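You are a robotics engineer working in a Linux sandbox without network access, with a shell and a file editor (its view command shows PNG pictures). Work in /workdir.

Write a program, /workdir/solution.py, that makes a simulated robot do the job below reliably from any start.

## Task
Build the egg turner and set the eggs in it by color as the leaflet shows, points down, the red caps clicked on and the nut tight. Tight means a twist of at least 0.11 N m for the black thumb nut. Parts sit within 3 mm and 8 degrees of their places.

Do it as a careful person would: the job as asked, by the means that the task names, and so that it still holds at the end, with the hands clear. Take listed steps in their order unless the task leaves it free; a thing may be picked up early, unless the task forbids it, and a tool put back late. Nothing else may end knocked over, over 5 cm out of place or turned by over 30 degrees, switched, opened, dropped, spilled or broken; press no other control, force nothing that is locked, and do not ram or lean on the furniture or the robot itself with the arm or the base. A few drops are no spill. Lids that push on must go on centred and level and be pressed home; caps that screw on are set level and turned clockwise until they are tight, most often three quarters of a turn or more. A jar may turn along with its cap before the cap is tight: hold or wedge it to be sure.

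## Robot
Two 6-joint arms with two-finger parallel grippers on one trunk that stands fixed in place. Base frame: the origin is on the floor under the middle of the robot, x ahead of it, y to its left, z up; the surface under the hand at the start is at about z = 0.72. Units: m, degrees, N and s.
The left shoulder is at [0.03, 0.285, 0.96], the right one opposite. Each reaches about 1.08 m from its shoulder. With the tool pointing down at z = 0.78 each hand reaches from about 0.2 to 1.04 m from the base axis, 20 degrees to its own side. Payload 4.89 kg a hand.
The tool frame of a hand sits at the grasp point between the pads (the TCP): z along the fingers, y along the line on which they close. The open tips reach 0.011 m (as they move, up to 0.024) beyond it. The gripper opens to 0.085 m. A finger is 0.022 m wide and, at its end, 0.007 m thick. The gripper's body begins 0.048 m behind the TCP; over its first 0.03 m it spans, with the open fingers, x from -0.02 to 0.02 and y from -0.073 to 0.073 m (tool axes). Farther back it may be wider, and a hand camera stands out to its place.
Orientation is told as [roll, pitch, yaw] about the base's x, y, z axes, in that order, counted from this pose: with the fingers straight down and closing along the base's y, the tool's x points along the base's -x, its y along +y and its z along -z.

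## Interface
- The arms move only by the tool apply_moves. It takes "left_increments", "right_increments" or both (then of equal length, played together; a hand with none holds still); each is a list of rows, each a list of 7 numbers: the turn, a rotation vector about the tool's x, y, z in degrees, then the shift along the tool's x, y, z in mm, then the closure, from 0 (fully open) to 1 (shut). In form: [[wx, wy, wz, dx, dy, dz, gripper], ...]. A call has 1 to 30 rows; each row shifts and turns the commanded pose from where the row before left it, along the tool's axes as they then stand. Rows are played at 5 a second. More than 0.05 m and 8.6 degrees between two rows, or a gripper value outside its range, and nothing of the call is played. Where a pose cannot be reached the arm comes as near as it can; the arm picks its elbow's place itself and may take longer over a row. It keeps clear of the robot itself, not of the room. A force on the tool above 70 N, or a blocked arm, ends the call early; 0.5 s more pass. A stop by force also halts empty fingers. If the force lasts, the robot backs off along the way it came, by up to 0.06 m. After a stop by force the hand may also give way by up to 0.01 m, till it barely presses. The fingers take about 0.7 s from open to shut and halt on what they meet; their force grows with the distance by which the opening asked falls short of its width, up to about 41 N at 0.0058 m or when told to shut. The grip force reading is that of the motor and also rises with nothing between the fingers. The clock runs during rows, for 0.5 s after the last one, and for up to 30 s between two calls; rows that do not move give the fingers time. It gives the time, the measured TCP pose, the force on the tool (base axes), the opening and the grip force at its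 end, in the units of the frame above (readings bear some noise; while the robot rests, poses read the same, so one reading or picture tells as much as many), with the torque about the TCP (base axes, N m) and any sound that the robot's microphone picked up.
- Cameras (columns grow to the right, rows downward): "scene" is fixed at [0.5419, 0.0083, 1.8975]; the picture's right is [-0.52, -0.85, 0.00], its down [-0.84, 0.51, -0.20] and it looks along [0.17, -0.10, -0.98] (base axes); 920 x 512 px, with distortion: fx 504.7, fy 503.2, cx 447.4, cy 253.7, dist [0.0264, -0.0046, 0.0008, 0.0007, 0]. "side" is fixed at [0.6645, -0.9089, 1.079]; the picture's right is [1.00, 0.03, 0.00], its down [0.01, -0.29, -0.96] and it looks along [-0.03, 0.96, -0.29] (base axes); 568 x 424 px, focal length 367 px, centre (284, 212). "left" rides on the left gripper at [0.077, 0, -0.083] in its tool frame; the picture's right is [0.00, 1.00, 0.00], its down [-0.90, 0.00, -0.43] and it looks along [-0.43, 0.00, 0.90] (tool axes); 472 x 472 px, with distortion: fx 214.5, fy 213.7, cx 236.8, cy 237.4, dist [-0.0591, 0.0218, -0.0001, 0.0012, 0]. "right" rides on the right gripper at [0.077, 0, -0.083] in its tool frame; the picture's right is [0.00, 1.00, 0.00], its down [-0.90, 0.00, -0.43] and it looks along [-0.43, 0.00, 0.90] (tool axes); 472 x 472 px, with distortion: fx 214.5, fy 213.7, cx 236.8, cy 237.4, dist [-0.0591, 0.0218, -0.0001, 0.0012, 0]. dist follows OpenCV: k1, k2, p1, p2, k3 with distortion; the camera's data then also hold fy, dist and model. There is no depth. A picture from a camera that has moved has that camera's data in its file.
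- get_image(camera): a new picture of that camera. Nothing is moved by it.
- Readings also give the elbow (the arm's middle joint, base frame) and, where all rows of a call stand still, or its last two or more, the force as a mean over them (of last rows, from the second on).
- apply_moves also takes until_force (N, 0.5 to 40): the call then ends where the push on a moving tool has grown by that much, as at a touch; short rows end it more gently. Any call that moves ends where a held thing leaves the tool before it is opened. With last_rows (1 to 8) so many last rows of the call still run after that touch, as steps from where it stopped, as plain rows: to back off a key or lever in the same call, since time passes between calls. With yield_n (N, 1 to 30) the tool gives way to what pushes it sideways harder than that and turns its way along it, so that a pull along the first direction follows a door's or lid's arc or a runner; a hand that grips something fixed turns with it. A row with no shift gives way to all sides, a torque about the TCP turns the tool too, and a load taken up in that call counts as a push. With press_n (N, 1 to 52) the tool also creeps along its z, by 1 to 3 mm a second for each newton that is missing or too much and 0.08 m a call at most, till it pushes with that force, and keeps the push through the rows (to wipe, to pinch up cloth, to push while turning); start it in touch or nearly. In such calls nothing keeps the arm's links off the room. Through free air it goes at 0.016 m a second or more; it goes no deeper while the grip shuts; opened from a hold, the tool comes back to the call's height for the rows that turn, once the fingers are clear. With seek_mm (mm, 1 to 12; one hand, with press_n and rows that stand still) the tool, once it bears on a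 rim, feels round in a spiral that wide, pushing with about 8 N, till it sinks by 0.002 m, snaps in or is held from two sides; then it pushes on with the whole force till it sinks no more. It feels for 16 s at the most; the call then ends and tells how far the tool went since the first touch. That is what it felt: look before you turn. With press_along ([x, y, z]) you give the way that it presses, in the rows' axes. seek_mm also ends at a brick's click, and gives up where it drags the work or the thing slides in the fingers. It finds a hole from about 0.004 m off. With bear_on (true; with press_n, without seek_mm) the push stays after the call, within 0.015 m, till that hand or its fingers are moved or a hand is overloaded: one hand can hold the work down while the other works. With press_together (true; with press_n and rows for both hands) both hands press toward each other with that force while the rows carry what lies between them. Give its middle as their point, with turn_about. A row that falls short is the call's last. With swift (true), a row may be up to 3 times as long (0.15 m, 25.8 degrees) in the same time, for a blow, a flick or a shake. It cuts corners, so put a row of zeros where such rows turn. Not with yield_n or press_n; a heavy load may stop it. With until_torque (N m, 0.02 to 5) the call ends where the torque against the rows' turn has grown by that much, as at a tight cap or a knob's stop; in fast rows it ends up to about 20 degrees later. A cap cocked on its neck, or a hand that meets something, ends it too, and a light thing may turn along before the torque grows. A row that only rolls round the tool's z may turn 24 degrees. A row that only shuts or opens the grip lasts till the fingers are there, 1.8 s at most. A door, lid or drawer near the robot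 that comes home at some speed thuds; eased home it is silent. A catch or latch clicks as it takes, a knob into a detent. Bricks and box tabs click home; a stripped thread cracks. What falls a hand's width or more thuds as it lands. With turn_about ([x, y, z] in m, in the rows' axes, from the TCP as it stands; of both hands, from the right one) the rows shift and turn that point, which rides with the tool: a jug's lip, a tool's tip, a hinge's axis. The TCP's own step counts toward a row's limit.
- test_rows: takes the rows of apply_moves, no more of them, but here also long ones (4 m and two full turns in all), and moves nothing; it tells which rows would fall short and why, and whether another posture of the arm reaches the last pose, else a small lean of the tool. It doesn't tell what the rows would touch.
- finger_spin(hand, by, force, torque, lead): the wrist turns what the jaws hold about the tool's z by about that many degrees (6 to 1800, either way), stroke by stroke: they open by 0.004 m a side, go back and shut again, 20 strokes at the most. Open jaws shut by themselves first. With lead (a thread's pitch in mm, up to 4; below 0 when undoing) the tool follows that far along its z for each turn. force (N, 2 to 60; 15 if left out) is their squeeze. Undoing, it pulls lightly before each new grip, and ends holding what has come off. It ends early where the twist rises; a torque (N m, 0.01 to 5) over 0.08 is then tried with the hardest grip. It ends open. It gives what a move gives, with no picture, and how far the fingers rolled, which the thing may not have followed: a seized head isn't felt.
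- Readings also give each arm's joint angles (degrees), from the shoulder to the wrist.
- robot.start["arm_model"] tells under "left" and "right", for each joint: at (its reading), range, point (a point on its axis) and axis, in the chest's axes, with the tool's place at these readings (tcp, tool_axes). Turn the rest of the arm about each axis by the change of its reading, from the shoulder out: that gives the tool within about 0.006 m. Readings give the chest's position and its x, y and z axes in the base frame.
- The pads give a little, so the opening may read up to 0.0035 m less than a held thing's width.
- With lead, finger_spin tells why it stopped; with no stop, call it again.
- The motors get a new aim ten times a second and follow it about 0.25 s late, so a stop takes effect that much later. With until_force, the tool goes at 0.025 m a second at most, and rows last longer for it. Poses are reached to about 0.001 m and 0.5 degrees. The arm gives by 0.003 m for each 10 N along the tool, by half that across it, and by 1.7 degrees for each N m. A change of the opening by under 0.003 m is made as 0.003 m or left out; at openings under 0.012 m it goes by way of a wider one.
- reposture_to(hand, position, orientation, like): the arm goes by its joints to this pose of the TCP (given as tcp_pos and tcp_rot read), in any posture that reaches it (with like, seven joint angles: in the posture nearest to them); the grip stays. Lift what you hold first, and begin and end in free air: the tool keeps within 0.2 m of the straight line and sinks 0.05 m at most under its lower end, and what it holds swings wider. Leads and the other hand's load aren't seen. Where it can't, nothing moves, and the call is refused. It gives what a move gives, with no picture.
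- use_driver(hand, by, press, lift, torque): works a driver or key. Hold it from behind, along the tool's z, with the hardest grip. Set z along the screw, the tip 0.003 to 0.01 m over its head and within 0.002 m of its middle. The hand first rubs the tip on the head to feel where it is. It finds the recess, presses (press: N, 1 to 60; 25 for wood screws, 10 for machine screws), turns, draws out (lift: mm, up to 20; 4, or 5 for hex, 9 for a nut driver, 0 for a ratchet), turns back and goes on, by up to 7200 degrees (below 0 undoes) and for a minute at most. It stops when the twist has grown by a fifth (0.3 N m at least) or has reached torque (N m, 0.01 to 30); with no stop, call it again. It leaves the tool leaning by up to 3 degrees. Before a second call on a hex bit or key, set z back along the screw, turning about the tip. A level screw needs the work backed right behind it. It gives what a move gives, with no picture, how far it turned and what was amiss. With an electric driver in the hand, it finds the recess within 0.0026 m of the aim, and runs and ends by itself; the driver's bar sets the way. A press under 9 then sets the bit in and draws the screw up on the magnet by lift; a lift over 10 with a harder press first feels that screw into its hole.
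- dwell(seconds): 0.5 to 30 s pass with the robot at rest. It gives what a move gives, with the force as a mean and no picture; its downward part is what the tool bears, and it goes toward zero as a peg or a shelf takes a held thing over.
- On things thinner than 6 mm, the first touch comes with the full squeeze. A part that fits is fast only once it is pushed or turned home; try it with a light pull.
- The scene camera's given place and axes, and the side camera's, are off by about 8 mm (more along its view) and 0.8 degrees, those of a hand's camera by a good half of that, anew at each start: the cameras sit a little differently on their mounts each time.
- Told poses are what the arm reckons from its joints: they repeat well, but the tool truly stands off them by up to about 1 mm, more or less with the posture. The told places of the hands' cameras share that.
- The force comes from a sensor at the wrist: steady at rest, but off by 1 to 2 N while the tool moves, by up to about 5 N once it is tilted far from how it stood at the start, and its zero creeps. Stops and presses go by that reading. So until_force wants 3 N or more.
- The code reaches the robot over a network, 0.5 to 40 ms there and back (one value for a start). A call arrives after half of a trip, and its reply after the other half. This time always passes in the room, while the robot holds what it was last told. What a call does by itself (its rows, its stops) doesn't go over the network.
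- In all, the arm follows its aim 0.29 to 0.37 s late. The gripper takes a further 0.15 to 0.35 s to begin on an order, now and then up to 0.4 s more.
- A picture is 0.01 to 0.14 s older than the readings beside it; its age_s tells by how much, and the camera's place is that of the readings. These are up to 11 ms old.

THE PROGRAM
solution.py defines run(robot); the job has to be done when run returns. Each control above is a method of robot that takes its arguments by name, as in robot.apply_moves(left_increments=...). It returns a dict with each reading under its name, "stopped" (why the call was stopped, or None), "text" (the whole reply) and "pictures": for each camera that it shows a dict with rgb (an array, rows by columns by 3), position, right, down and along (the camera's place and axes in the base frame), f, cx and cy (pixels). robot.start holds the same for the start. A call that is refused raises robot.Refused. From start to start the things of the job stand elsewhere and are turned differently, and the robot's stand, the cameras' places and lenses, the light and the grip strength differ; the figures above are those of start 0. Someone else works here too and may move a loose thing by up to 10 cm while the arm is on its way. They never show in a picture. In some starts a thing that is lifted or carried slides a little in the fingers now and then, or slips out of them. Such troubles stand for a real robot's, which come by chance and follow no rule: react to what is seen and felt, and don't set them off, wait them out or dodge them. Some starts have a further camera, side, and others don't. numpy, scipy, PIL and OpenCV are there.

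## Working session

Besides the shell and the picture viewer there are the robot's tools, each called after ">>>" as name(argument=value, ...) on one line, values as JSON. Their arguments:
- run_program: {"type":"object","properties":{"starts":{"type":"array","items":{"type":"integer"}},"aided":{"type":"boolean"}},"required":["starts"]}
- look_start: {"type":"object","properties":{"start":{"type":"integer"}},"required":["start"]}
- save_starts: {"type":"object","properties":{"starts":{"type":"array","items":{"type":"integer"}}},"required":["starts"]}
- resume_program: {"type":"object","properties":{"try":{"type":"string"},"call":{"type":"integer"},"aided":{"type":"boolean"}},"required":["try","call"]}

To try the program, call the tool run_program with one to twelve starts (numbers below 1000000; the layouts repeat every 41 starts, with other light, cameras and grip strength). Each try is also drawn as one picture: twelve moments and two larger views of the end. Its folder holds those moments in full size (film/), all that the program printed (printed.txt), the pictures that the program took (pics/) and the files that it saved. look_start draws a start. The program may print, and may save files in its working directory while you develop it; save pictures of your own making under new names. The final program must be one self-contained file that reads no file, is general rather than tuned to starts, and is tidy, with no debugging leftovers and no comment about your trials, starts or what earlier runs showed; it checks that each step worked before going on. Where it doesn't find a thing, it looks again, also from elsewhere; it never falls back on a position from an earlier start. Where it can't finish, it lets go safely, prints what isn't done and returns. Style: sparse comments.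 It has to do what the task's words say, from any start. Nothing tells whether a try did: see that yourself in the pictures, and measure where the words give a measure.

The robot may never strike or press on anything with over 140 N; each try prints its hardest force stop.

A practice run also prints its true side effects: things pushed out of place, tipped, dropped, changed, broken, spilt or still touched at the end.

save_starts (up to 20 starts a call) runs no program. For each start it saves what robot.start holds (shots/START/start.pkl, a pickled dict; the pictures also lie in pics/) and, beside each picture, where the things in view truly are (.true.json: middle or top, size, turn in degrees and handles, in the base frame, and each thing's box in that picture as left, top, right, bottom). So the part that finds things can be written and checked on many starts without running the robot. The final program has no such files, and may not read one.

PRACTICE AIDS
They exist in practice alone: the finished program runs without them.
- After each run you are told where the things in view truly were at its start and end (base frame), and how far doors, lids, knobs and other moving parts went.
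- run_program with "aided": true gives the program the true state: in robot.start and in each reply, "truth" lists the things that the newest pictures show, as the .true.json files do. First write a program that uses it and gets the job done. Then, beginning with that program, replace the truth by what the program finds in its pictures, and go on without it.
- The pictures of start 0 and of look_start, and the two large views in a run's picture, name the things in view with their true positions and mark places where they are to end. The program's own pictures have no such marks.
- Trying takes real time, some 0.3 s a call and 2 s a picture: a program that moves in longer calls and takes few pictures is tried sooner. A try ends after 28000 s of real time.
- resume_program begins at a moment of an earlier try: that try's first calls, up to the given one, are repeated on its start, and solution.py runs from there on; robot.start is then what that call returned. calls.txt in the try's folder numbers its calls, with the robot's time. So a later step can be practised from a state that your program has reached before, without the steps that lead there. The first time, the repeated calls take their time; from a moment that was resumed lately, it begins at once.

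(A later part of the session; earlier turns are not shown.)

View /workdir/runs/035_start513/film.png

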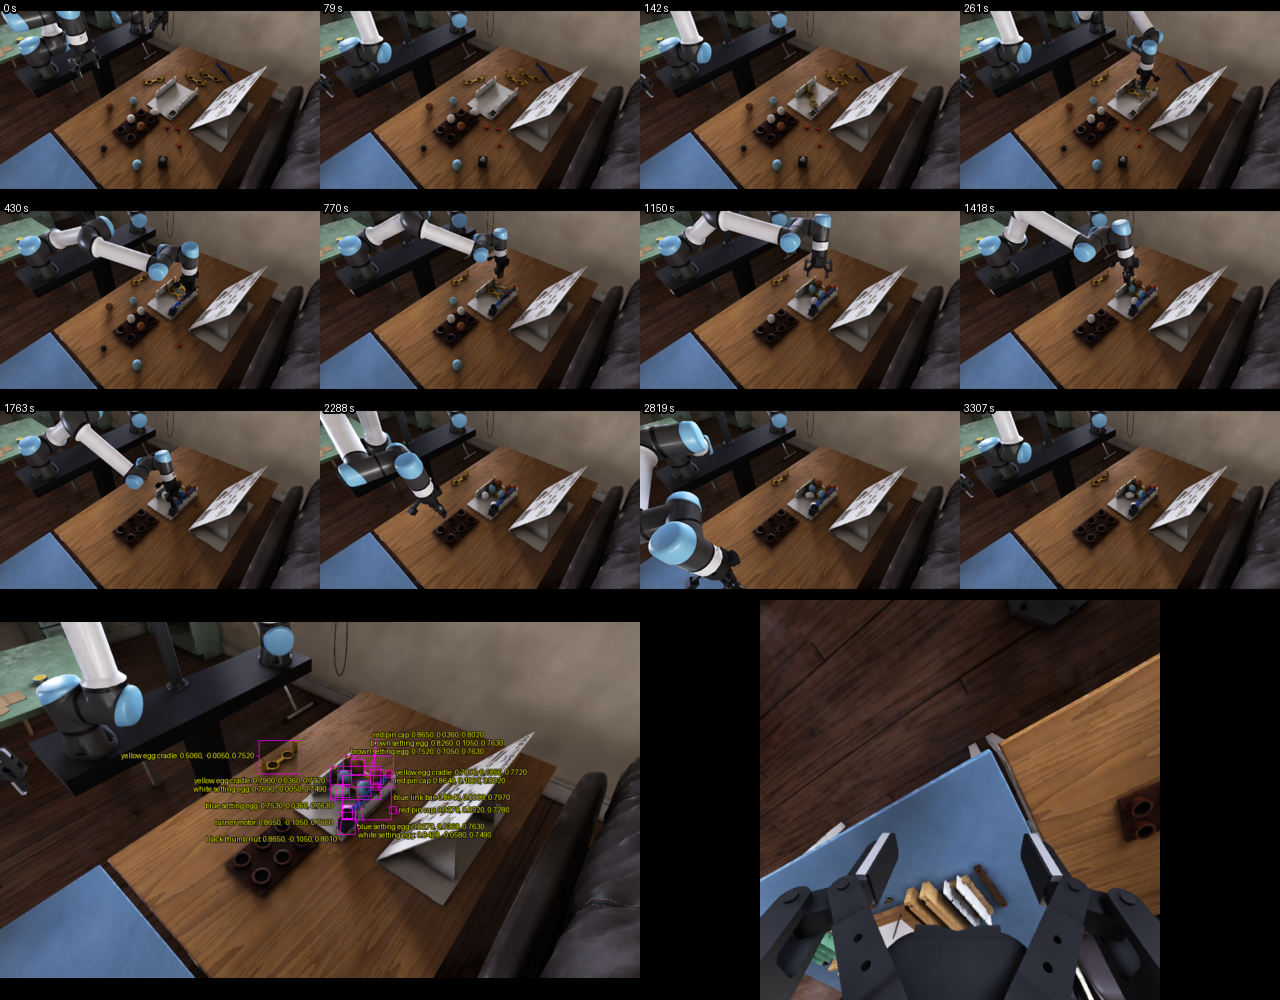

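```bash
cd /workdir; md5sum solution.py dev/final_035.py; wc -l src/*.py; ls; ls tries 2>/dev/null | tail -20
```

```text
b0a22896063a82643e73ad2b54ae356c  solution.py
b0a22896063a82643e73ad2b54ae356c  dev/final_035.py
   292 src/a_geometry.py
   115 src/b_models.py
   321 src/c_vision.py
   156 src/d_arm.py
   308 src/e_scene.py
   331 src/f_plan.py
   581 src/g_job.py
  2104 total
dev
pics
runs
shots
solution.py
src
start0
stats.py
stats2.py
```

```bash
cd /workdir; cat src/g_job.py
```

```text
# ---------------------------------------------------------------- the job

ANY_YAW = range(0, 360, 15)
HOVER = 70.0
EGG_SQUEEZE = 3.0
CAP_PUSH = 50.0
NUT_TWIST, NUT_PITCH = 0.16, 1.0
TRIM = stiffness((1, 1, 0.15, 0.02, 0.02, 0.2))


class Mishap(Exception):
    """Something went wrong that another attempt may mend."""


class Step(Goal):
    """A part and its seat in the frame. Caps and the nut are done only once they are fast as well."""

    fitted = True

    def __init__(self, name, kind, frame, place, yaws, entry, steepest=70.0):
        super().__init__(frame, [flat(*place, yaw) for yaw in yaws], entry, steepest)
        self.name, self.kind, self.thing = name, kind, None
        self.fast, self.checked = kind not in (CAP, NUT), False

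    @property
    def done(self):
        return bool(self.thing) and self.fast

    def holds(self, thing):
        if thing.kind is not self.kind or (self.kind is CRADLE and thing.at[:3, 0] @ self.base.at[:3, 0] < 0):
            return False
        above = np.clip(thing.at[2, 3] - self.pose(0)[2, 3], 0, 0 if self.fast else 7.5)
        return alike(self.kind, thing.at, raised(self.pose(0), above), 3, 10 if self.kind in (CAP, NUT) else 5.5)


def leaflet_steps(frame):
    slots = list(enumerate(SLOTS, 1))
    return ([Step(f"cradle {n}", CRADLE, frame, (0, y, CRADLE_SEAT), [0], 42) for n, y in slots]
            + [Step("motor", MOTOR, frame, (LINK_X, POCKET_Y, MOTOR_SEAT), [90, -90], 14),
               Step("link bar", BAR, frame, (LINK_X, 0, BAR_SEAT), [90, -90], 18)]
            + [Step(f"cap {n}", CAP, frame, (LINK_X, y, BAR_TOP), ANY_YAW, 10) for n, y in slots]
            + [Step("thumb nut", NUT, frame, (LINK_X, POCKET_Y, BAR_TOP), ANY_YAW, 10, steepest=4.5)]
            + [Step(f"{side} {kind.name}", kind, frame, (x, y, CRADLE_SEAT + EGG_IN_RING), ANY_YAW, EGG_DEPTH)
               for kind, y in zip(EGGS[::-1], SLOTS[::-1]) for side, x in (("back", RING_X), ("front", -RING_X))])


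def centred(hold, pinch, kind):
    """How a thing lies in the hand once the jaws have squared and centred it."""
    if pinch.across is not None:
        way = hold[:3, :3] @ pinch.across
        R = turn(swing(way, Y * np.sign(way[1])))
    else:
        R = np.eye(3) if kind in EGGS else turn(swing(hold[:3, 2], hold[:3, 2] * (1, 0, 1)))
    R = R @ hold[:3, :3]
    return pose(apply(hold, pinch.middle) * (1, 0, 1) - R @ pinch.middle, R)


def carried_low(thing):
    """Eggs break if they fall far; the motor and the nut would pass over them and over the open cups."""
    return thing.kind in EGGS or (thing.kind in (MOTOR, NUT) and thing.lean < 20)


class Job:
    def __init__(self, robot):
        self.robot, self.scene, self.steps = robot, Scene(), []
        self.arms = [Arm(robot, side) for side in ("left", "right")]
        self.active, self.headroom, self.searches, self.just_measured = self.arms[0], 0, collections.Counter(), False

    # ------------------------------------------------------------ getting about

    def park(self, arm):
        goal = hand_pose((420, arm.sign * 680, 1020), arm.sign * 30)
        if norm((arm.now - goal)[:3, 3]) > 40:
            arm.play(route(arm, goal, self.scene.besides(arm.held), self.headroom))

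    def travel(self, arm, goal):
        self.active = arm
        self.park(self.arms[arm is self.arms[0]])
        for _ in range(2):
            stopped = arm.play(route(arm, goal, self.scene.besides(arm.held), self.headroom))
            self.check_hold(arm)
            if not stopped or within(arm.now, goal, 10, 5):
                return
            self.headroom = min(self.headroom + 50, 100)
        raise Mishap("the way was blocked")

    def bring(self, arm, goal, sag):
        """Takes the load to a pose. What is carried low is felt along; False if it caught on something."""
        path = carried_low(arm.held) and low_route(arm, goal, self.scene, sag)
        if not path:
            self.travel(arm, goal)
            return True
        stopped = arm.play(path, until_force=3)
        self.check_hold(arm)
        if stopped:
            arm.rise(sag + 6)
            self.slid(arm, arm.look())
        return not stopped

    def check_hold(self, arm):
        if arm.held and arm.opening < arm.gripped - 1.5:
            thing, arm.held = arm.held, None
            arm.rise(50)
            self.find_again(thing)
            raise Mishap(f"the {thing.kind.name} slipped out")

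    # ------------------------------------------------------------ looking

    def look_from(self, x, left_y, right_y, z):
        paths = [arm.between(arm.now, arm.within_reach(hand_pose((x, y, z)), 20))
                 for arm, y in zip(self.arms, (left_y, right_y))]
        self.arms[0].play(paths[0], (self.arms[1], paths[1]))
        return [arm.look() for arm in self.arms]

    def outlook(self, arm, spot, height, roll, pitch=0.0):
        """A pose from which the arm's camera looks down on a spot, as near to it as is in reach and clear."""
        out = unit((spot - arm.shoulder) * (1, 1, 0))
        load = apply(arm.hold, arm.held.shape.few) if arm.held else None
        aim = hand_pose((*spot[:2], TABLE + 30), np.degrees(np.arctan2(out[1], out[0])) + roll, pitch)
        for back in range(0, 400, 20):
            T = shifted(aim, (height - 30) * aim[:3, 2] / aim[2, 2] - back * out)
            if arm.reaches(T, 10) and hand_gap(arm, T, OPEN, self.scene.besides(arm.held), 20.0, load) > 15:
                break
        return arm.within_reach(T, 10)

    def inspect(self, spot, height, rolls=(-80, 0, 80), pitch=12.0, arm=None):
        """Pictures of a spot from several sides."""
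        holding = [a for a in self.arms if a.held]
        arm = arm or min(holding or self.arms, key=lambda a: norm((self.outlook(a, spot, height, 0)[:3, 3] - spot)[:2])
                         + 50 * (a is not self.active) + norm(spot - a.shoulder) / 20)
        if not arm.held:
            arm.shape_jaws(OPEN)
        views = []
        for roll in rolls[::-1 if arm.solve(arm.now)[1] > 0 else 1]:
            self.travel(arm, self.outlook(arm, spot, height, roll, pitch))
            views.append(arm.look())
        return views

    def measure_frame(self, views):
        """Adds close views of the frame from both hands. False if it isn't the frame after all."""
        x, y, _ = self.scene.frame.middle
        views += self.look_from(x, y + 300, y - 350, 1060)
        for arm in self.arms[::-1]:
            close = self.inspect(self.scene.frame.middle - 10 * X, 195, (-70, 0, 70), 0.0, arm)
            if not self.scene.calibrate(arm.camera, [v for v in views if v.camera is arm.camera] + close):
                arm.camera.fix = np.eye(4)
                arm.rise(150)
                return False
            views.append(close[1])
        return True

    def survey(self):
        scene, pictures = self.scene, self.robot.start["pictures"]
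        views = [View(pictures[arm.side], arm.camera, arm.opening) for arm in self.arms if arm.side in pictures]
        for stand in ((520, 330, -200, 1080), (700, 250, -150, 1120), (600, 600, 100, 1120), (600, 0, -500, 1120)):
            views += self.look_from(*stand)
            if scene.find_frame(views) and self.measure_frame(views) and scene.find_table(views):
                break
        else:
            raise Mishap("the frame wasn't found on the table")
        scene.gather(views)
        self.steps = leaflet_steps(scene.frame)
        self.search(scene.frame.middle)

    def search(self, near):
        """Looks for what is missing, first near a place and then farther and farther from it, twice at most."""
        scene = self.scene
        grid = [np.array([x, y, TABLE]) for x in range(400, 1101, 175) for y in range(-800, 1100, 230)]
        seats = [Thing(s.kind, raised(s.pose(0), h)) for s in self.steps if not s.thing for h in (0, 5)[:2 - s.fast]]
        for spot in [near] + sorted(filter(scene.on_table, grid), key=lambda p: norm(p - near)):
            earlier = min((self.searches[kind] for kind in scene.missing()), default=2)
            if earlier >= 2:
                return
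            views = self.inspect(spot, (200, 150)[earlier])
            for base in [scene.frame] + scene.of(BOARD):
                if norm(base.middle - spot) < 250:
                    scene.follow(base, views)
            scene.gather(views, spot, [t for t in seats if norm(t.middle - spot) < 200])
        self.searches.update(scene.missing())

    def take_bearings(self):
        """Finds out where the frame and the board stand now; either may have been pushed."""
        self.active.rise(max(0.0, TABLE + 170 - self.active.now[2, 3]))
        for base in [self.scene.frame] + self.scene.of(BOARD):
            if not any(self.scene.follow(base, self.inspect(base.middle, height, (-50, 50))) for height in (200, 300)):
                base.lost = base.kind is BOARD
        self.just_measured = True
        self.search(self.scene.frame.middle)

    def find_again(self, thing):
        thing.lost, thing.base, self.searches[thing.kind] = True, None, 0
        self.search(thing.middle)

    def examine(self, egg):
        """Measures from close by how an egg leans. False if it had to be searched for."""
        views = self.inspect(egg.middle, 120, (-90, -30, 30, 90), 0.0)
        fit = self.scene.match(egg, views, self.scene.covers(views, egg), doubt=4)
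        if fit.sharp < 0.6:
            self.find_again(egg)
            return False
        self.scene.move(egg, fit.at)
        return True

    # ------------------------------------------------------------ taking things

    def plan(self, things, goal, arms=None):
        costs = {arm: 4.0 * (arm is not self.active) for arm in arms or self.arms}
        return best_plan(costs, things, goal, self.scene)

    def sight(self, arm, thing):
        """Looks at a thing that is about to be taken. False if it isn't there."""
        prior = stiffness((8, 8, 0.6, 3, 3, 6)) if thing.kind in EGGS else FLAT
        return self.scene.refit(thing, [arm.look()], prior, 6) is not False

    def approach(self, plan, goal):
        """Brings the hand over the thing and plans anew on what it sees there, till the plan stands."""
        arm, thing = plan.arm, plan.thing
        for _ in range(4):
            arm.shape_jaws(plan.opening)
            self.travel(arm, arm.within_reach(backed(plan.grasp, HOVER), 1.0))
            before = thing.at
            if not self.sight(arm, thing):
                self.find_again(thing)
                if thing.lost or not alike(thing.kind, before, thing.at, 4, 8):
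                    raise Mishap(f"the {thing.kind.name} wasn't where it had been")
                self.travel(arm, arm.within_reach(backed(plan.grasp, HOVER), 1.0))
            old, plan = plan, self.plan([thing], goal, [arm])
            if plan is None and alike(thing.kind, before, thing.at, 2, 7):
                old.grasp = shifted(old.grasp, (thing.middle - apply(before, thing.shape.centre)) * (1, 1, 0))
                return old
            if plan is None:
                break
            if within(old.grasp, plan.grasp, 15, 20):
                return plan
        raise Mishap(f"no way to take the {thing.kind.name} showed")

    def pick(self, plan):
        arm, thing, pinch = plan.arm, plan.thing, plan.pinch
        arm.shape_jaws(plan.opening)
        heights = [HOVER - 5, *np.arange(HOVER - 15, -1, -5)]
        arm.play([arm.within_reach(backed(plan.grasp, h), 1.0) for h in heights], until_force=5)
        before, trouble = thing.at, None
        if arm.now[2, 3] - plan.grasp[2, 3] > 3:
            trouble = "the fingers met something over the"
        elif self.sight(arm, thing) and not alike(thing.kind, before, thing.at, 3, 8):
            trouble = "the hand had to come again for the"
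        else:
            arm.jaws(pinch.width - EGG_SQUEEZE if thing.kind in EGGS else 0)
            if abs(arm.opening - pinch.width) > (1.8 if thing.kind in EGGS else 2.2):
                arm.jaws(plan.opening)
                trouble = "the fingers missed the"
        if trouble:
            self.scene.blocked.append(plan.grasp)
            thing.misses += 1
            arm.rise(HOVER)
            self.find_again(thing)
            raise Mishap(f"{trouble} {thing.kind.name}")
        lift = thing.kind.sag + (EGG_DEPTH if thing.base else -4) if carried_low(thing) else 40
        arm.held, arm.hold = thing, centred(hold_of(arm.now, thing), pinch, thing.kind)
        arm.gripped, thing.base, thing.misses = arm.opening, None, 0
        arm.rise(lift)
        self.check_hold(arm)
        self.slid(arm, arm.look())

    def slid(self, arm, view):
        """Whether the thing has slid in the fingers; if so, notes how it lies now."""
        thing, axes = arm.held, arm.now[:3, :3]
        covers = self.scene.covers([view], thing)
        kept = Fit(thing, [view], stiffness((0.3, 0.15, 0.2, 0.1, 0.3, 0.1), axes), 1.5, covers)
        slides = [(0, 0, 0), (0, 5, 0), (0, 10, 0), (0, 16, 0), (4, 0, 0), (-4, 0, 0), (0, 0, 10), (0, 0, -10)]
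        fits = [Fit(Thing(thing.kind, moved(thing.at, np.r_[axes @ (x, 0, z), axes @ Y * roll])), [view],
                    stiffness((1.5, 0.15, 1.5, 0.2, 5, 0.2), axes), 4, covers)
                for x, z, roll in slides[:1 if kept.sharp > 0.7 else None]]
        best = max(fits, key=lambda fit: fit.sharp - 0.01 * norm(fit.thing.middle - thing.middle))
        across = norm(np.cross(best.thing.middle - thing.middle, unit(thing.middle - view.eye)))
        if best.sharp < max(0.45, kept.sharp + 0.12) or (across < 0.7 and within(best.at, thing.at, np.inf, 2.5)):
            return False
        thing.at, arm.hold = best.at, inv(arm.now) @ best.at
        return True

    # ------------------------------------------------------------ putting them down

    def aim(self, arm, seat, height):
        return arm.within_reach(raised(seat, height) @ inv(arm.hold), 0.5)

    def height(self, arm, seat):
        return arm.held.middle[2] - apply(seat, arm.held.shape.centre)[2]

    def line_up(self, arm, goal, index):
        """Looks at the thing in the hand and at its seat, and brings it right over the seat. False if either has
        moved so far that the way there needs planning again."""
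        for _ in range(3):
            before, view = self.aim(arm, goal.pose(index), 0), arm.look()
            self.slid(arm, view)
            if goal.base and self.scene.refit(goal.base, [view], TRIM, 3) is False and not self.just_measured:
                raise Mishap(f"the {goal.base.kind.name} seems to have moved")
            if not within(before, self.aim(arm, goal.pose(index), 0), 6, 4):
                return False
            T = self.aim(arm, goal.pose(index), goal.entry + 3)
            settled = norm((T - arm.now)[:2, 3]) < 1.5 and arm.now[2, 3] - T[2, 3] < 8
            arm.go(T, 10)
            self.check_hold(arm)
            if settled:
                break
        return True

    def lower(self, arm, seat):
        """Lowers the thing till it bears. Gives its height over the seat."""
        top = self.height(arm, seat)
        deepest = -1.6 if arm.held.kind in EGGS else -3.1
        heights = np.r_[np.arange(top - 3, 5, -3.0), np.arange(min(top - 1, 4.5), deepest, -1.5)]
        arm.play([self.aim(arm, seat, h) for h in heights], until_force=5)
        self.check_hold(arm)
        return self.height(arm, seat)

    def insert(self, arm, goal, index):
        """Brings the thing down into its seat, feeling for the way in if it stops short. False if it isn't in;
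        an egg is left wherever it comes to bear."""
        kind, seat, fitted = arm.held.kind, goal.pose(index), goal.fitted
        short, earlier = {CAP: 5.0, NUT: 8.0}.get(kind, 2.0) if fitted else 6.0, len(arm.heard)
        if self.lower(arm, seat) > short and fitted and kind not in EGGS:
            arm.press(10, 5, seek_mm=3)
            self.check_hold(arm)
        if self.height(arm, seat) > short + 1:
            return kind in EGGS
        if fitted and kind is CAP:
            arm.press(CAP_PUSH, 10)
            goal.fast = "snap" in arm.heard[earlier:]
        elif fitted and kind is NUT:
            arm.spin(360, NUT_TWIST, NUT_PITCH)
        elif fitted and kind not in EGGS and self.slid(arm, arm.look()):
            return alike(kind, arm.held.at, seat, 2.5, 3)
        return True

    def put(self, arm, goal, width):
        thing, scene, sag = arm.held, self.scene, arm.held.kind.sag
        for _ in range(6):
            roll = arm.solve(arm.now)[1]
            _, index, opening = best_place(arm, thing, arm.hold, goal, width, scene.besides(thing), roll)
            if index is None:
                raise Mishap(f"the {thing.kind.name} lies badly in the hand")
            if not self.bring(arm, self.aim(arm, goal.pose(index), goal.entry + sag), sag):
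                sag += 6
            elif self.line_up(arm, goal, index):
                if self.insert(arm, goal, index):
                    break
                arm.rise(max(0.0, goal.entry + sag - self.height(arm, goal.pose(index))))
        else:
            raise Mishap(f"the {thing.kind.name} didn't go in")
        arm.held, thing.base, self.just_measured = None, goal.base, False
        scene.move(thing, raised(goal.pose(index), 5 * (thing.kind is NUT and goal.fitted)))
        arm.jaws(opening)
        arm.rise(55)
        self.confirm(arm, thing)

    def confirm(self, arm, thing):
        """Checks that a thing just let go of is where it was left; if not, finds out where it is."""
        before = thing.at
        shows = self.scene.refit(thing, [arm.look()], stiffness((1, 1, 0.3, 1, 1, 1)), 3)
        if shows is False or not alike(thing.kind, before, thing.at, 2.3, 4):
            self.find_again(thing)

    def carry(self, plan, goal):
        plan = self.approach(plan, goal)
        self.pick(plan)
        self.put(plan.arm, goal, plan.pinch.width)

    def step_for(self, thing):
        return next(s for s in self.steps if s.kind is thing.kind and s.thing in (None, thing))

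    def stopovers(self, thing):
        """Places to set a thing down on its way to its seat, the handiest first."""
        target, kind = self.step_for(thing).pose(0), thing.kind

        def effort(p):
            return max(norm(p - arm.shoulder) for arm in self.arms) + norm(p - target[:3, 3]) / 3

        if kind in EGGS:
            cups = sorted(free_cups(self.scene, thing), key=lambda cup: effort(apply(cup[0].at, cup[1])))
            for lean in (0, 30, 60, 90, 120):
                for board, p in cups if lean == 0 or lean < thing.lean + (-25 if thing.base else 25) else ():
                    yield Goal(board, [flat(*p, yaw) @ leaning_in_cup(lean) @ spin for yaw in ANY_YAW
                                       for spin in (np.eye(4), HALF_TURN)[:1 + (lean > 0)]], EGG_DEPTH)
            return
        turns = np.array(sorted(range(-180, 180, 15), key=abs))
        for rest in sorted(kind.rests + kind.tips, key=lambda rest: angle(rest[:3, 2], Z)):
            lean = angle(rest[:3, 2], Z)
            yaws = yaw_of(target) + turns[:13 if kind is CRADLE and thing.lean < 20 else None]
            if lean > max(20, thing.lean - 20):
                yaws = turns[:5] - np.degrees(np.arctan2(-rest[1, 2], -rest[0, 2]))
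            if lean < thing.lean + 25:
                yield from itertools.islice(free_spots(self.scene, thing, rest, effort, yaws), 6)

    def rearrange(self, thing):
        """Moves a thing to where, and turns it so that, it can be taken for its seat. False if there is no way."""
        leaned = thing.lean > 20
        if thing.kind in EGGS and (not self.examine(thing) or (leaned and thing.lean < 20)):
            return True
        for stopover in self.stopovers(thing) if can_take(self.arms, thing, self.scene) else ():
            at, thing.at = thing.at, stopover.pose(0)
            onward = angle(at[:3, 2], Z) > 20 or self.plan([thing], self.step_for(thing))
            thing.at = at
            plan = onward and self.plan([thing], stopover)
            if plan:
                self.carry(plan, stopover)
                return True
        return False

    def set_down(self, arm):
        """Empties the hand: onto a free place if one is in reach, else straight down onto what is below."""
        thing, width = arm.held, arm.gripped + 0.5
        try:
            for stopover in self.stopovers(thing):
                if best_place(arm, thing, arm.hold, stopover, width, self.scene.besides(thing))[1] is not None:
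                    self.put(arm, stopover, width)
                    break
        except Mishap as mishap:
            print(f"setting down the {thing.kind.name}: {mishap}")
        if arm.held:
            self.let_go(arm)
            self.find_again(thing)

    def let_go(self, arm):
        fall = arm.held.points[:, 2].min() - TABLE + 3
        arm.play([raised(arm.now, -h) for h in np.arange(0, max(fall, 1), 3.0)], until_force=4)
        arm.held = None
        arm.jaws(arm.gripped + 12)
        arm.rise(70)

    # ------------------------------------------------------------ making fast

    def over(self, step, opening, tips):
        """The arm, and its most upright pose, that has the fingertips at that height on the axis of the step's seat."""
        spot, others = apply(step.pose(0), Z * tips), self.scene.besides(step.thing)
        for pitch, roll, arm in itertools.product((0, 1, 2, 3, 4, 6, 9, 13), (0, 45, -45, 90, -90),
                                                  sorted(self.arms, key=lambda a: a is not self.active)):
            out = spot - arm.shoulder
            T = hand_pose(spot, np.degrees(np.arctan2(out[1], out[0])), pitch) @ pose(R=turn(Z * roll))
            T = T @ pose(-Z * (finger_drop(opening) + 11))
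            if reach_cost(arm, T, 22) is not None and column_gap(arm, T, opening, others, 2.0, 30) > 1:
                return arm, T
        raise Mishap(f"the {step.name} is out of reach")

    def come_over(self, step, opening, tips):
        arm, T = self.over(step, opening, tips)
        arm.shape_jaws(opening)
        self.travel(arm, arm.within_reach(raised(T, 35), 1.0))
        self.scene.refit(step.base, [arm.look()], TRIM, 3)
        return self.over(step, opening, tips)

    def click(self, step):
        """Pushes a cap home with the shut fingertips."""
        arm, T = self.come_over(step, 0, 16)
        earlier = len(arm.heard)
        arm.play([arm.within_reach(raised(T, h), 0.5) for h in (25, 15, *np.arange(10, -3, -1.5))], until_force=5)
        arm.press(CAP_PUSH, 12)
        eased = arm.now[2, 3] - T[2, 3]
        arm.rise(50)
        step.fast = "snap" in arm.heard[earlier:] or eased < 1

    def tighten(self, step):
        """Runs the nut down its stud till it takes the twist."""
        arm, T = self.come_over(step, 38, 4.5)
        arm.play([arm.within_reach(raised(T, h), 0.5) for h in np.arange(25, -1, -5)], until_force=5)
        for _ in range(3):
            stopped = arm.spin(1020, NUT_TWIST, NUT_PITCH)
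            if stopped:
                break
            arm.jaws(38)
            arm.go(T, 10)
        arm.jaws(38)
        arm.rise(55)
        self.scene.move(step.thing, step.pose(0))
        self.confirm(arm, step.thing)
        step.fast = "rose to the torque" in stopped and step.thing.at[2, 3] < step.pose(0)[2, 3] + 2

    # ------------------------------------------------------------ the steps

    def take_stock(self, step):
        """Notes whether the step's seat holds its part."""
        step.thing = next((t for t in self.scene.besides(*(a.held for a in self.arms)) if step.holds(t)), None)
        if step.thing:
            step.thing.base = step.base
            self.scene.move(step.thing, step.thing.at)
        elif step.kind in (CAP, NUT):
            step.fast = False

    def attempt(self, step):
        if step.thing:
            return self.click(step) if step.kind is CAP else self.tighten(step)
        free = [t for t in self.scene.besides(*(s.thing for s in self.steps)) if t.kind in PINCHES]
        column = np.vstack([apply(raised(step.pose(0), h), step.kind.shape.few) for h in (0, 15)])
        in_the_way = [t for t in free if gap_to(column, [t], 2.0) < 2]
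        things = in_the_way or [t for t in free if t.kind is step.kind]
        if not things:
            self.search(self.scene.frame.middle)
            raise Mishap(f"no {step.kind.name} was found")
        plan = self.plan([t for t in things if t.kind is step.kind and t.lean < 20 and t.misses < 2], step)
        neighbours = [t for t in free if t not in things and gap_to(t.points, things, 25.0) < 25]
        if plan:
            self.carry(plan, step)
        elif not any(map(self.rearrange, things + neighbours)):
            things[0].misses = 0
            self.scene.blocked.clear()
            self.find_again(things[0])
            raise Mishap(f"no {step.kind.name} can be reached")

    def dare(self, step, action, *arguments):
        """Does something toward a step; after a mishap the hands are left empty."""
        try:
            return action(*arguments)
        except (Mishap, self.robot.Refused) as mishap:
            print(f"{step.name}: {mishap}")
            if self.active.held:
                self.set_down(self.active)
                self.take_bearings()
            return True

    def stand_eggs(self):
        """Stands lying eggs in the board's cups, where they can't roll and aren't fenced in later."""
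        for step in self.steps:
            for _ in range(3):
                lying = [t for t in self.scene.of(step.kind) if t.kind in EGGS and t.lean > 20]
                if not lying or not self.dare(step, self.rearrange, lying[0]):
                    break

    def build(self):
        for step in self.steps:
            for _ in range(12):
                if step.done:
                    break
                self.dare(step, self.attempt, step)
                self.take_stock(step)
            if not step.done and step.kind not in EGGS:
                return

    def review(self):
        """Looks at the work from several sides. Eggs that lean and caps that stand proud are to be done again."""
        scene, popped = self.scene, any("pop" in arm.heard for arm in self.arms)
        views = self.inspect(scene.frame.middle, 170, pitch=22.0)
        scene.follow(scene.frame, views)
        for step in [s for s in self.steps if s.done and not s.kind.period]:
            thing = step.thing
            fit = scene.match(thing, views, scene.covers(views, thing), NEAR, 3)
            if fit.sharp > 0.5 and fit.seen > 0.5 and (thing.kind not in EGGS or step.holds(fit.thing)):
                scene.move(thing, fit.at)
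            elif thing.kind in EGGS:
                self.examine(thing)
            if thing.kind in EGGS:
                self.take_stock(step)
            elif thing.kind is CAP and not step.checked and (popped or thing.at[2, 3] > step.pose(0)[2, 3] + 0.5):
                step.fast, step.checked = False, True

    def work(self):
        self.survey()
        self.stand_eggs()
        for _ in range(3):
            self.build()
            done = [s for s in self.steps if s.done]
            self.review()
            if all(s.done for s in done):
                break

    def finish(self):
        for arm in sorted(self.arms, key=lambda a: a is not self.active):
            if arm.held:
                self.let_go(arm)
            self.park(arm)
        left = [s.name for s in self.steps if not s.done or not s.holds(s.thing)] if self.steps else ["everything"]
        print("not done: " + ", ".join(left) if left else "the egg turner is built and loaded")


def run(robot):
    job = Job(robot)
    try:
        job.work()
    except Exception as error:
        print(f"stopped: {error!r}")
    job.finish()
```

```bash
cd /workdir; cat src/e_scene.py; cat dev/m2.py
```

```text
# ---------------------------------------------------------------- what is on the table

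# Per kind: how many there are, the heights at which it is looked for, and the least score of a true match.
LOOKS = {BOARD: (1, (6, 20), 0.3), CRADLE: (3, (6, 40), 0.26), BAR: (1, (6,), 0.4), MOTOR: (1, (20, 40), 0.35),
         CAP: (3, (10,), 0.42), **{kind: (2, (20, 40), 0.48) for kind in EGGS}, NUT: (1, (10,), 0.53)}
LEAST = {FRAME: 0.3, **{kind: look[2] for kind, look in LOOKS.items()}}
HALF_TURN = flat(0, 0, 0, 180)
UPSIDE_DOWN = pose(R=turn(X * 180))
NEAR = stiffness((1.5, 1.5, 1.5, 3, 3, 3))


def pin_shows(at, views, covers):
    """How clearly a steel pin stands at the +x end of a cradle in that pose."""
    P = apply(at, [(LINK_X, 0, z) for z in np.linspace(50, PIN_TOP - 1, 8)])
    total = count = 0
    for view, cover in zip(views, covers):
        seen, uv = view.shows(P, cover)
        across = np.cross(at[:3, 2], unit(P[0] - view.eye))
        across = unit(across + 0.1 * at[:3, 1] * np.sign(across @ at[:3, 1])) * 6.5
        own, left, right = (sample(view.tints, view.project(P + s * across)) * (1, 1, 0.4) for s in (0, 1, -1))
        steel = 1 - np.maximum(sample(view.colour("yellow"), uv), sample(view.colour("wood"), uv) * 0.7)
        weight = seen / norm(P - view.eye) ** 2
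        total, count = total + weight @ (steel * np.minimum(norm(own - left), norm(own - right))), count + weight.sum()
    return total / count if count else None


def pin_first(at, views, covers):
    """Turns a cradle's pose round if its pin shows at the other end."""
    here, there = (pin_shows(T, views, covers) for T in (at, at @ HALF_TURN))
    return at @ HALF_TURN if (0.06 if there is None else there) > (0.4 if here is None else here) else at


def best_fit(thing, views, prior, doubt, covers):
    """Fits a thing; if that turns out poor, also from starts around its pose."""
    fit = Fit(thing, views, prior, doubt, covers)
    give = 1 / np.sqrt(np.linalg.eigvalsh(prior[:3, :3]))
    starts = []
    if fit.sharp < 0.65 and give[0] > 2:
        loose = np.linalg.eigh(prior[:3, :3])[1].T[give > 2][:2]
        starts = [shifted(thing.at, way * doubt) for way in np.vstack([loose, -loose])]
    if fit.sharp < 0.8 and thing.kind is MOTOR and prior is FLAT and thing.lean < 20:
        starts += [fit.at @ flat(0, 0, 0, yaw) for yaw in range(30, 180, 30)]
    for at in starts:
        other = Fit(Thing(thing.kind, at), views, prior, doubt, covers)
        fit = other if other.score + other.sharp > fit.score + fit.sharp + 0.06 else fit
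    return fit


def rough_score(seed, views, covers):
    """How well a thing fits each view on its own, as the cameras disagree till they are calibrated."""
    prior = stiffness((30, 30, 5, 0.8, 0.8, 30))
    fits = [Fit(seed, [v], prior, 16, [c]) for v, c in zip(views, covers) if v.shows(seed.points, c)[0].mean() > 0.4]
    return sum(fit.score * fit.seen for fit in fits) / (sum(fit.seen for fit in fits) + 0.3)


def fit_egg(seed, views, doubt, covers):
    """Tries an egg as it was seeded and, unless that fits well upright, lying every way; then both ways round."""
    first = Fit(seed, views, LOOSE, doubt + 4, covers)
    if first.score < 0.12:
        return first
    yaws = () if first.score > 0.65 and first.thing.lean < 12 else (0, 60, 120)
    starts = [pose(first.at[:3, 3], turn(Z * yaw) @ turn(Y * 80)) for yaw in yaws]
    at = max([first] + [Fit(Thing(seed.kind, T), views, LOOSE, 7, covers) for T in starts], key=lambda f: f.score).at
    fits = [Fit(Thing(seed.kind, T), views, LOOSE, 2.5, covers) for T in (at, at @ pose(3 * Z) @ UPSIDE_DOWN)]
    sunk = {fit: max(0.0, TABLE - 1.5 - fit.thing.points[:, 2].min()) for fit in fits}
    return min(fits, key=lambda fit: fit.cost + 0.1 * (fit.thing.lean > 150) + 0.05 * sunk[fit])


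def tumbled(kind, views, things, around, count=10):
    """Seeds for a thing that may lie in any way near a place: poses that fill the room where all views show its
    colour, found by climbing from many random ones."""
    shape, cell, rng = kind.shape, 4.0, np.random.default_rng(0)
    lo = np.r_[around[:2] - shape.radius - 110, TABLE - cell / 2]
    size = np.ceil(np.r_[[2 * shape.radius + 220] * 2, 160] / cell).astype(int)
    P = lo + cell * np.indices(size).reshape(3, -1).T
    votes = np.zeros(len(P))
    for view in views:
        seen, uv = view.shows(P, view.cover(things))
        fresh = sample(view.cover([t for t in things if t.kind.colour == kind.colour], 2), uv / 2) > 5e3
        value = sample(view.colour(kind.colour), uv) - 0.4
        votes += seen * np.where(value > 0, value * fresh, 2 * value) / len(views)
    votes[P[:, 2] < TABLE] = -1
    likely = np.flatnonzero(votes > 0.15)
    for thing in things:
        votes[likely[thing.distance(P[likely]) < 0]] = -0.3
    likely = likely[votes[likely] > 0.15]
    if len(likely) < 5:
        return []
    field = ndimage.gaussian_filter(votes.reshape(size), 0.6)
    body = rng.uniform(shape.lo, shape.hi, (3000, 3))
    body = body[(shape.distance(body) < 0) & (body[:, 2] < kind.steel)][:60] - shape.centre

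    def fill(p, R):
        index = ((p[:, None] + np.einsum("nij,kj->nki", R, body) - lo) / cell + 0.5).astype(int)
        return field[tuple(np.moveaxis(np.clip(index, 0, size - 1), 2, 0))].mean(1)

    R = Rotation.from_quat(rng.normal(size=(20000, 4)) * np.where(rng.random((20000, 1)) < 0.5, 1, (0.2, 0.2, 1, 1)))
    p = P[rng.choice(likely, len(R))] - R.apply(body[rng.integers(len(body), size=len(R))])
    R = R.as_matrix()
    value = fill(p, R)
    p, R, value = (each[np.argsort(-value)[:400]] for each in (p, R, value))
    for spread in np.geomspace(5, 0.7, 120):
        w = rng.normal(size=p.shape) * spread / (np.maximum(body.var(0).sum() - body.var(0), 25) ** 0.5 * 1.5)
        q, S = p + rng.normal(size=p.shape) * spread * 0.7, R @ Rotation.from_rotvec(w).as_matrix()
        new = fill(q, S)
        better = new > value
        p[better], R[better], value[better] = q[better], S[better], new[better]
    seeds = []
    for k in np.argsort(-value):
        at = pose(p[k] - R[k] @ shape.centre, R[k])
        if value[k] > 0.05 and len(seeds) < count and not any(alike(kind, at, t.at, 8, 25) for t in seeds):
            seeds.append(Thing(kind, at))
    return seeds


def alike(kind, A, B, distance, degrees):
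    """Whether two poses of a thing look the same."""
    if norm(apply(A, kind.shape.centre) - apply(B, kind.shape.centre)) > distance:
        return False
    if not kind.period:
        return angle(A[:3, 2], B[:3, 2]) < degrees
    return any(within(A @ T, B, np.inf, degrees) for T in (np.eye(4), HALF_TURN))


class Scene:
    def __init__(self):
        self.things, self.blocked = [], []
        self.table = self.frame = None

    def of(self, kind):
        return [t for t in self.things if t.kind is kind and not t.lost]

    def besides(self, *things):
        return [t for t in self.things if not t.lost and t not in things]

    def covers(self, views, *things):
        return [view.cover(self.besides(*things)) for view in views]

    def on_table(self, p, margin=0.0):
        return cv2.pointPolygonTest(self.table, (float(p[0]), float(p[1])), True) >= margin

    def move(self, thing, at):
        """Notes a new pose for a thing, and for all that sits in it."""
        thing.at = at
        if thing.base:
            thing.seat = inv(thing.base.at) @ at
        for rider in self.things:
            if rider.base is thing:
                rider.at = at @ rider.seat

    def find_frame(self, views):
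        sweep = Sweep(views, [], (300, -600), (1300, 900), 8.0)
        seeds = [Thing(FRAME, t.at @ flip) for t, _ in sweep.search(FRAME, FRAME.rests, (3, 20, 40), 6, rim=24)
                 for flip in (np.eye(4), HALF_TURN)]
        scores = {seed: rough_score(seed, views, sweep.covers) for seed in seeds}
        self.frame, self.things = None, []
        if max(scores.values(), default=0) > 0.55:
            self.frame = Fit(max(scores, key=scores.get), views, FLAT, 16, sweep.covers).thing
            self.things.append(self.frame)
        return self.frame

    def calibrate(self, camera, views):
        """Calibrates a camera on the frame, which from afar looks much the same either way round. False if what
        was taken for the frame doesn't bear that out."""
        fit = calibrate(camera, views, self.frame)
        turned = Fit(Thing(FRAME, fit.at @ HALF_TURN), views, FLAT, 3, self.covers(views, self.frame))
        if turned.score > fit.score:
            fit = calibrate(camera, views, turned.thing)
        self.frame.at = fit.at
        return fit.score > 0.5

    def follow(self, base, views):
        """Finds the frame or the board again, with all that sits in it, in case it has been moved."""
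        old, best = base.at, Fit(base, views, FLAT, 8, self.covers(views, base))
        if best.sharp < 0.7:
            others = [t for t in self.besides(base) if t.base is not base]
            sweep = Sweep(views, others, old[:2, 3] - 340, old[:2, 3] + 340, 6.0)
            near = norm(sweep.xy - old[:2, 3]) < 170
            seeds = [pair for yaw in yaw_of(old) + np.arange(-45, 45, 10)
                     for pair in sweep.search(base.kind, base.kind.rests, (3,), 2, near, 18, (yaw, yaw + 10), "any")]
            for seed, _ in sorted(seeds, key=lambda pair: -pair[1])[:8]:
                self.move(base, Fit(seed, views, FLAT, 16, sweep.covers).at)
                best = max(best, Fit(base, views, FLAT, 3, self.covers(views, base)), key=lambda fit: fit.score)
        found = best.score > LEAST[base.kind] and best.seen > 0.4
        self.move(base, best.at if found else old)
        return found

    def find_table(self, views):
        """Finds the table top under the frame, and the leaflet that stands on it. False if no such top shows."""
        middle = self.frame.middle[:2]
        sweep = Sweep(views, self.besides(), middle - (800, 1100), middle + (800, 1100), 6.0)
        tops = sweep.search(TOP, [np.eye(4)], (-0.1,), 1, norm(sweep.xy - middle) < 400, 24, (-8, 9))
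        if not tops:
            return False
        corners = TOP.shape.hi * [(1, 1, 0), (-1, 1, 0), (-1, -1, 0), (1, -1, 0)]
        self.table = apply(tops[0][0].at, corners)[:, :2].astype(np.float32)
        seeds = sweep.search(LEAFLET, LEAFLET.rests, (6,), 5, sweep.within(self.table), 18, (-40, 41))
        best = max((Fit(t, views, FLAT, 25, sweep.covers) for t, _ in seeds), key=lambda f: f.score, default=None)
        if best and best.score > 0.3:
            self.things.append(best.thing)
        return True

    def match(self, seed, views, covers, prior=FLAT, doubt=6):
        """The best fit near a seed, in the views that show it from nearest."""
        order = sorted(range(len(views)), key=lambda k: norm(views[k].eye - seed.middle)
                       + 1000 * (views[k].shows(seed.points, covers[k])[0].mean() < 0.4))
        views, covers = ([each[k] for k in order[:4]] for each in (views, covers))
        if seed.kind in EGGS:
            return fit_egg(seed, views, doubt, covers)
        fit = best_fit(seed, views, prior, doubt, covers) if prior is FLAT else Fit(seed, views, prior, doubt, covers)
        if seed.kind is CRADLE:
            fit.thing.at = pin_first(fit.at, views, covers)
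        flipped = Thing(seed.kind, fit.at @ pose(2 * seed.shape.centre) @ UPSIDE_DOWN)
        if seed.kind is NUT and fit.thing.lean > 120:
            fit.thing = flipped
        if seed.kind is CAP and prior is not NEAR:
            fit = max(fit, Fit(flipped, views, prior, 1.5, covers), key=lambda f: f.score - 0.08 * (f.thing.lean > 120))
        return fit

    def missing(self):
        return [kind for kind, (count, _, _) in LOOKS.items() if len(self.of(kind)) < count]

    def gather(self, views, around=None, hints=()):
        """Looks for whatever is missing, all over the table or around one place. Hints are things as they may lie."""
        lo, hi = self.table.min(0) - 20, self.table.max(0) + 20
        if around is not None:
            lo, hi = around[:2] - 260, around[:2] + 260
        sweep = Sweep(views, self.besides(), lo, hi)
        for kind in self.missing():
            least, fits = LEAST[kind], []
            for found in self.candidates(kind, sweep, around, hints):
                fits = sorted(fits + found, key=lambda pair: -pair[0].score * pair[1])
                self.accept(fits, least if around is None else max(least, 0.6))
                if kind not in self.missing():
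                    break
            self.accept(fits, least)

    def candidates(self, kind, sweep, around, hints):
        """Batches of fits, each with how well its seed matched, from the likeliest ways of lying to the oddest."""
        views, covers = sweep.views, self.covers(sweep.views)
        yield [(self.match(t, views, covers, NEAR, 3), 1.0) for t in hints if t.kind is kind]
        for rests in filter(None, (kind.rests[:1], [] if kind in EGGS else kind.rests[1:])):
            count = LOOKS[kind][0] - len(self.of(kind)) + 4
            seeds = [(self.supported(t), value) for t, value in
                     sweep.search(kind, rests, LOOKS[kind][1], count, sweep.within(self.table)) if value > 0.25]
            yield [(self.match(t, views, covers), value) for t, value in seeds if not self.taken(t)]
            covers = self.covers(views)
        if around is not None and kind is not BOARD:
            seeds = tumbled(kind, views, self.besides(), around, 4 if kind in EGGS else 12)
            yield [(self.match(t, views, covers, LOOSE, 8), 1.0) for t in seeds]

    def accept(self, fits, least):
        for fit, _ in fits:
            thing = fit.thing
            if thing.kind in self.missing() and fit.score >= least and fit.seen > 0.5 and not self.taken(thing):
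                self.add(thing)

    def supported(self, seed):
        """Lifts a seed onto the board or the frame's plate, or an egg into the cup under it."""
        for board in self.of(BOARD) if seed.kind in EGGS else ():
            for cup in apply(board.at, [(*xy, EGG_IN_CUP) for xy in CUPS]):
                if norm((cup - seed.middle)[:2]) < 20:
                    return Thing(seed.kind, pose(cup))
        for base in [self.frame] + self.of(BOARD):
            if base.distance(np.array([[*seed.middle[:2], TABLE + 4]]))[0] < 0:
                return Thing(seed.kind, raised(seed.at, base.shape.solids[0].hi[2]))
        return seed

    def taken(self, thing):
        """Whether a thing can't be there: off the table, in it, in mid-air, or where a known thing is."""
        points, kind = thing.points, thing.kind
        low = points[:, 2].min() - TABLE
        near = [t for t in self.besides() if norm(t.middle - thing.middle) < t.shape.radius + thing.shape.radius]
        if not self.on_table(thing.middle) or low < -5 or min([low] + [t.distance(points).min() for t in near]) > 9:
            return True
        for other in near:
            if other.kind in (CRADLE, MOTOR) and kind in (CAP, NUT) and low > BAR_SEAT:
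                continue
            inside = other.distance(thing.middle[None])[0] < min(13, 0.3 * (kind.shape.hi - kind.shape.lo).min())
            if (inside and kind is not CRADLE) or (other.distance(points) < -1).mean() > 0.08 \
                    or (other.kind is kind and alike(kind, other.at, thing.at, 12, 20)):
                return True
        return False

    def add(self, thing):
        lost = [t for t in self.things if t.lost and t.kind is thing.kind]
        if lost:
            at, thing = thing.at, min(lost, key=lambda t: norm(t.middle - thing.middle))
            thing.lost, thing.base = False, None
            self.move(thing, at)
        else:
            self.things.append(thing)
        for board in self.of(BOARD) if thing.kind in EGGS else ():
            if norm(apply(board.at, [(*xy, EGG_IN_CUP) for xy in CUPS]) - thing.middle).min() < 8:
                thing.base, thing.seat = board, inv(board.at) @ thing.at

    def refit(self, thing, views, prior, doubt):
        """Trims the pose of a thing to close views. False if it doesn't show there, None if they can't tell."""
        covers = self.covers(views, thing)
        fit = best_fit(thing, views, prior, doubt, covers)
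        if fit.seen < 0.1:
            return None
        if fit.sharp < (0.45 if fit.score > 0.6 * LEAST[thing.kind] else 0.6):
            return None if thing.kind is BOARD and fit.score > 0.1 else False
        self.move(thing, pin_first(fit.at, views, covers) if thing.kind is CRADLE else fit.at)
        return True
# montage of get_image pictures of a run without the logger: m2.py run call...
import cv2,numpy as np,glob,json,sys
run=sys.argv[1]; calls=[int(l.split()[0]) for l in open(f'runs/{run}/calls.txt') if 'get_image' in l]
files=[f for f in sorted(glob.glob(f'runs/{run}/pics/*.png')) if '000_' not in f]; assert len(files)==len(calls),(len(files),len(calls))
m=dict(zip(calls,files)); ims=[]
for k in map(int,sys.argv[2:]):
    im=cv2.imread(m[k]); im=(255*(im/255.)**0.75).astype(np.uint8); cv2.putText(im,str(k),(4,14),0,0.5,(0,255,255),1); ims.append(im)
    j=json.load(open(m[k][:-3]+'json')); print(k,m[k].split('/')[-1], j['position'], j['along'])
while len(ims)%4: ims.append(ims[0]*0)
cv2.imwrite('/tmp/a.png',np.vstack([np.hstack(ims[i:i+4]) for i in range(0,len(ims),4)]))
```

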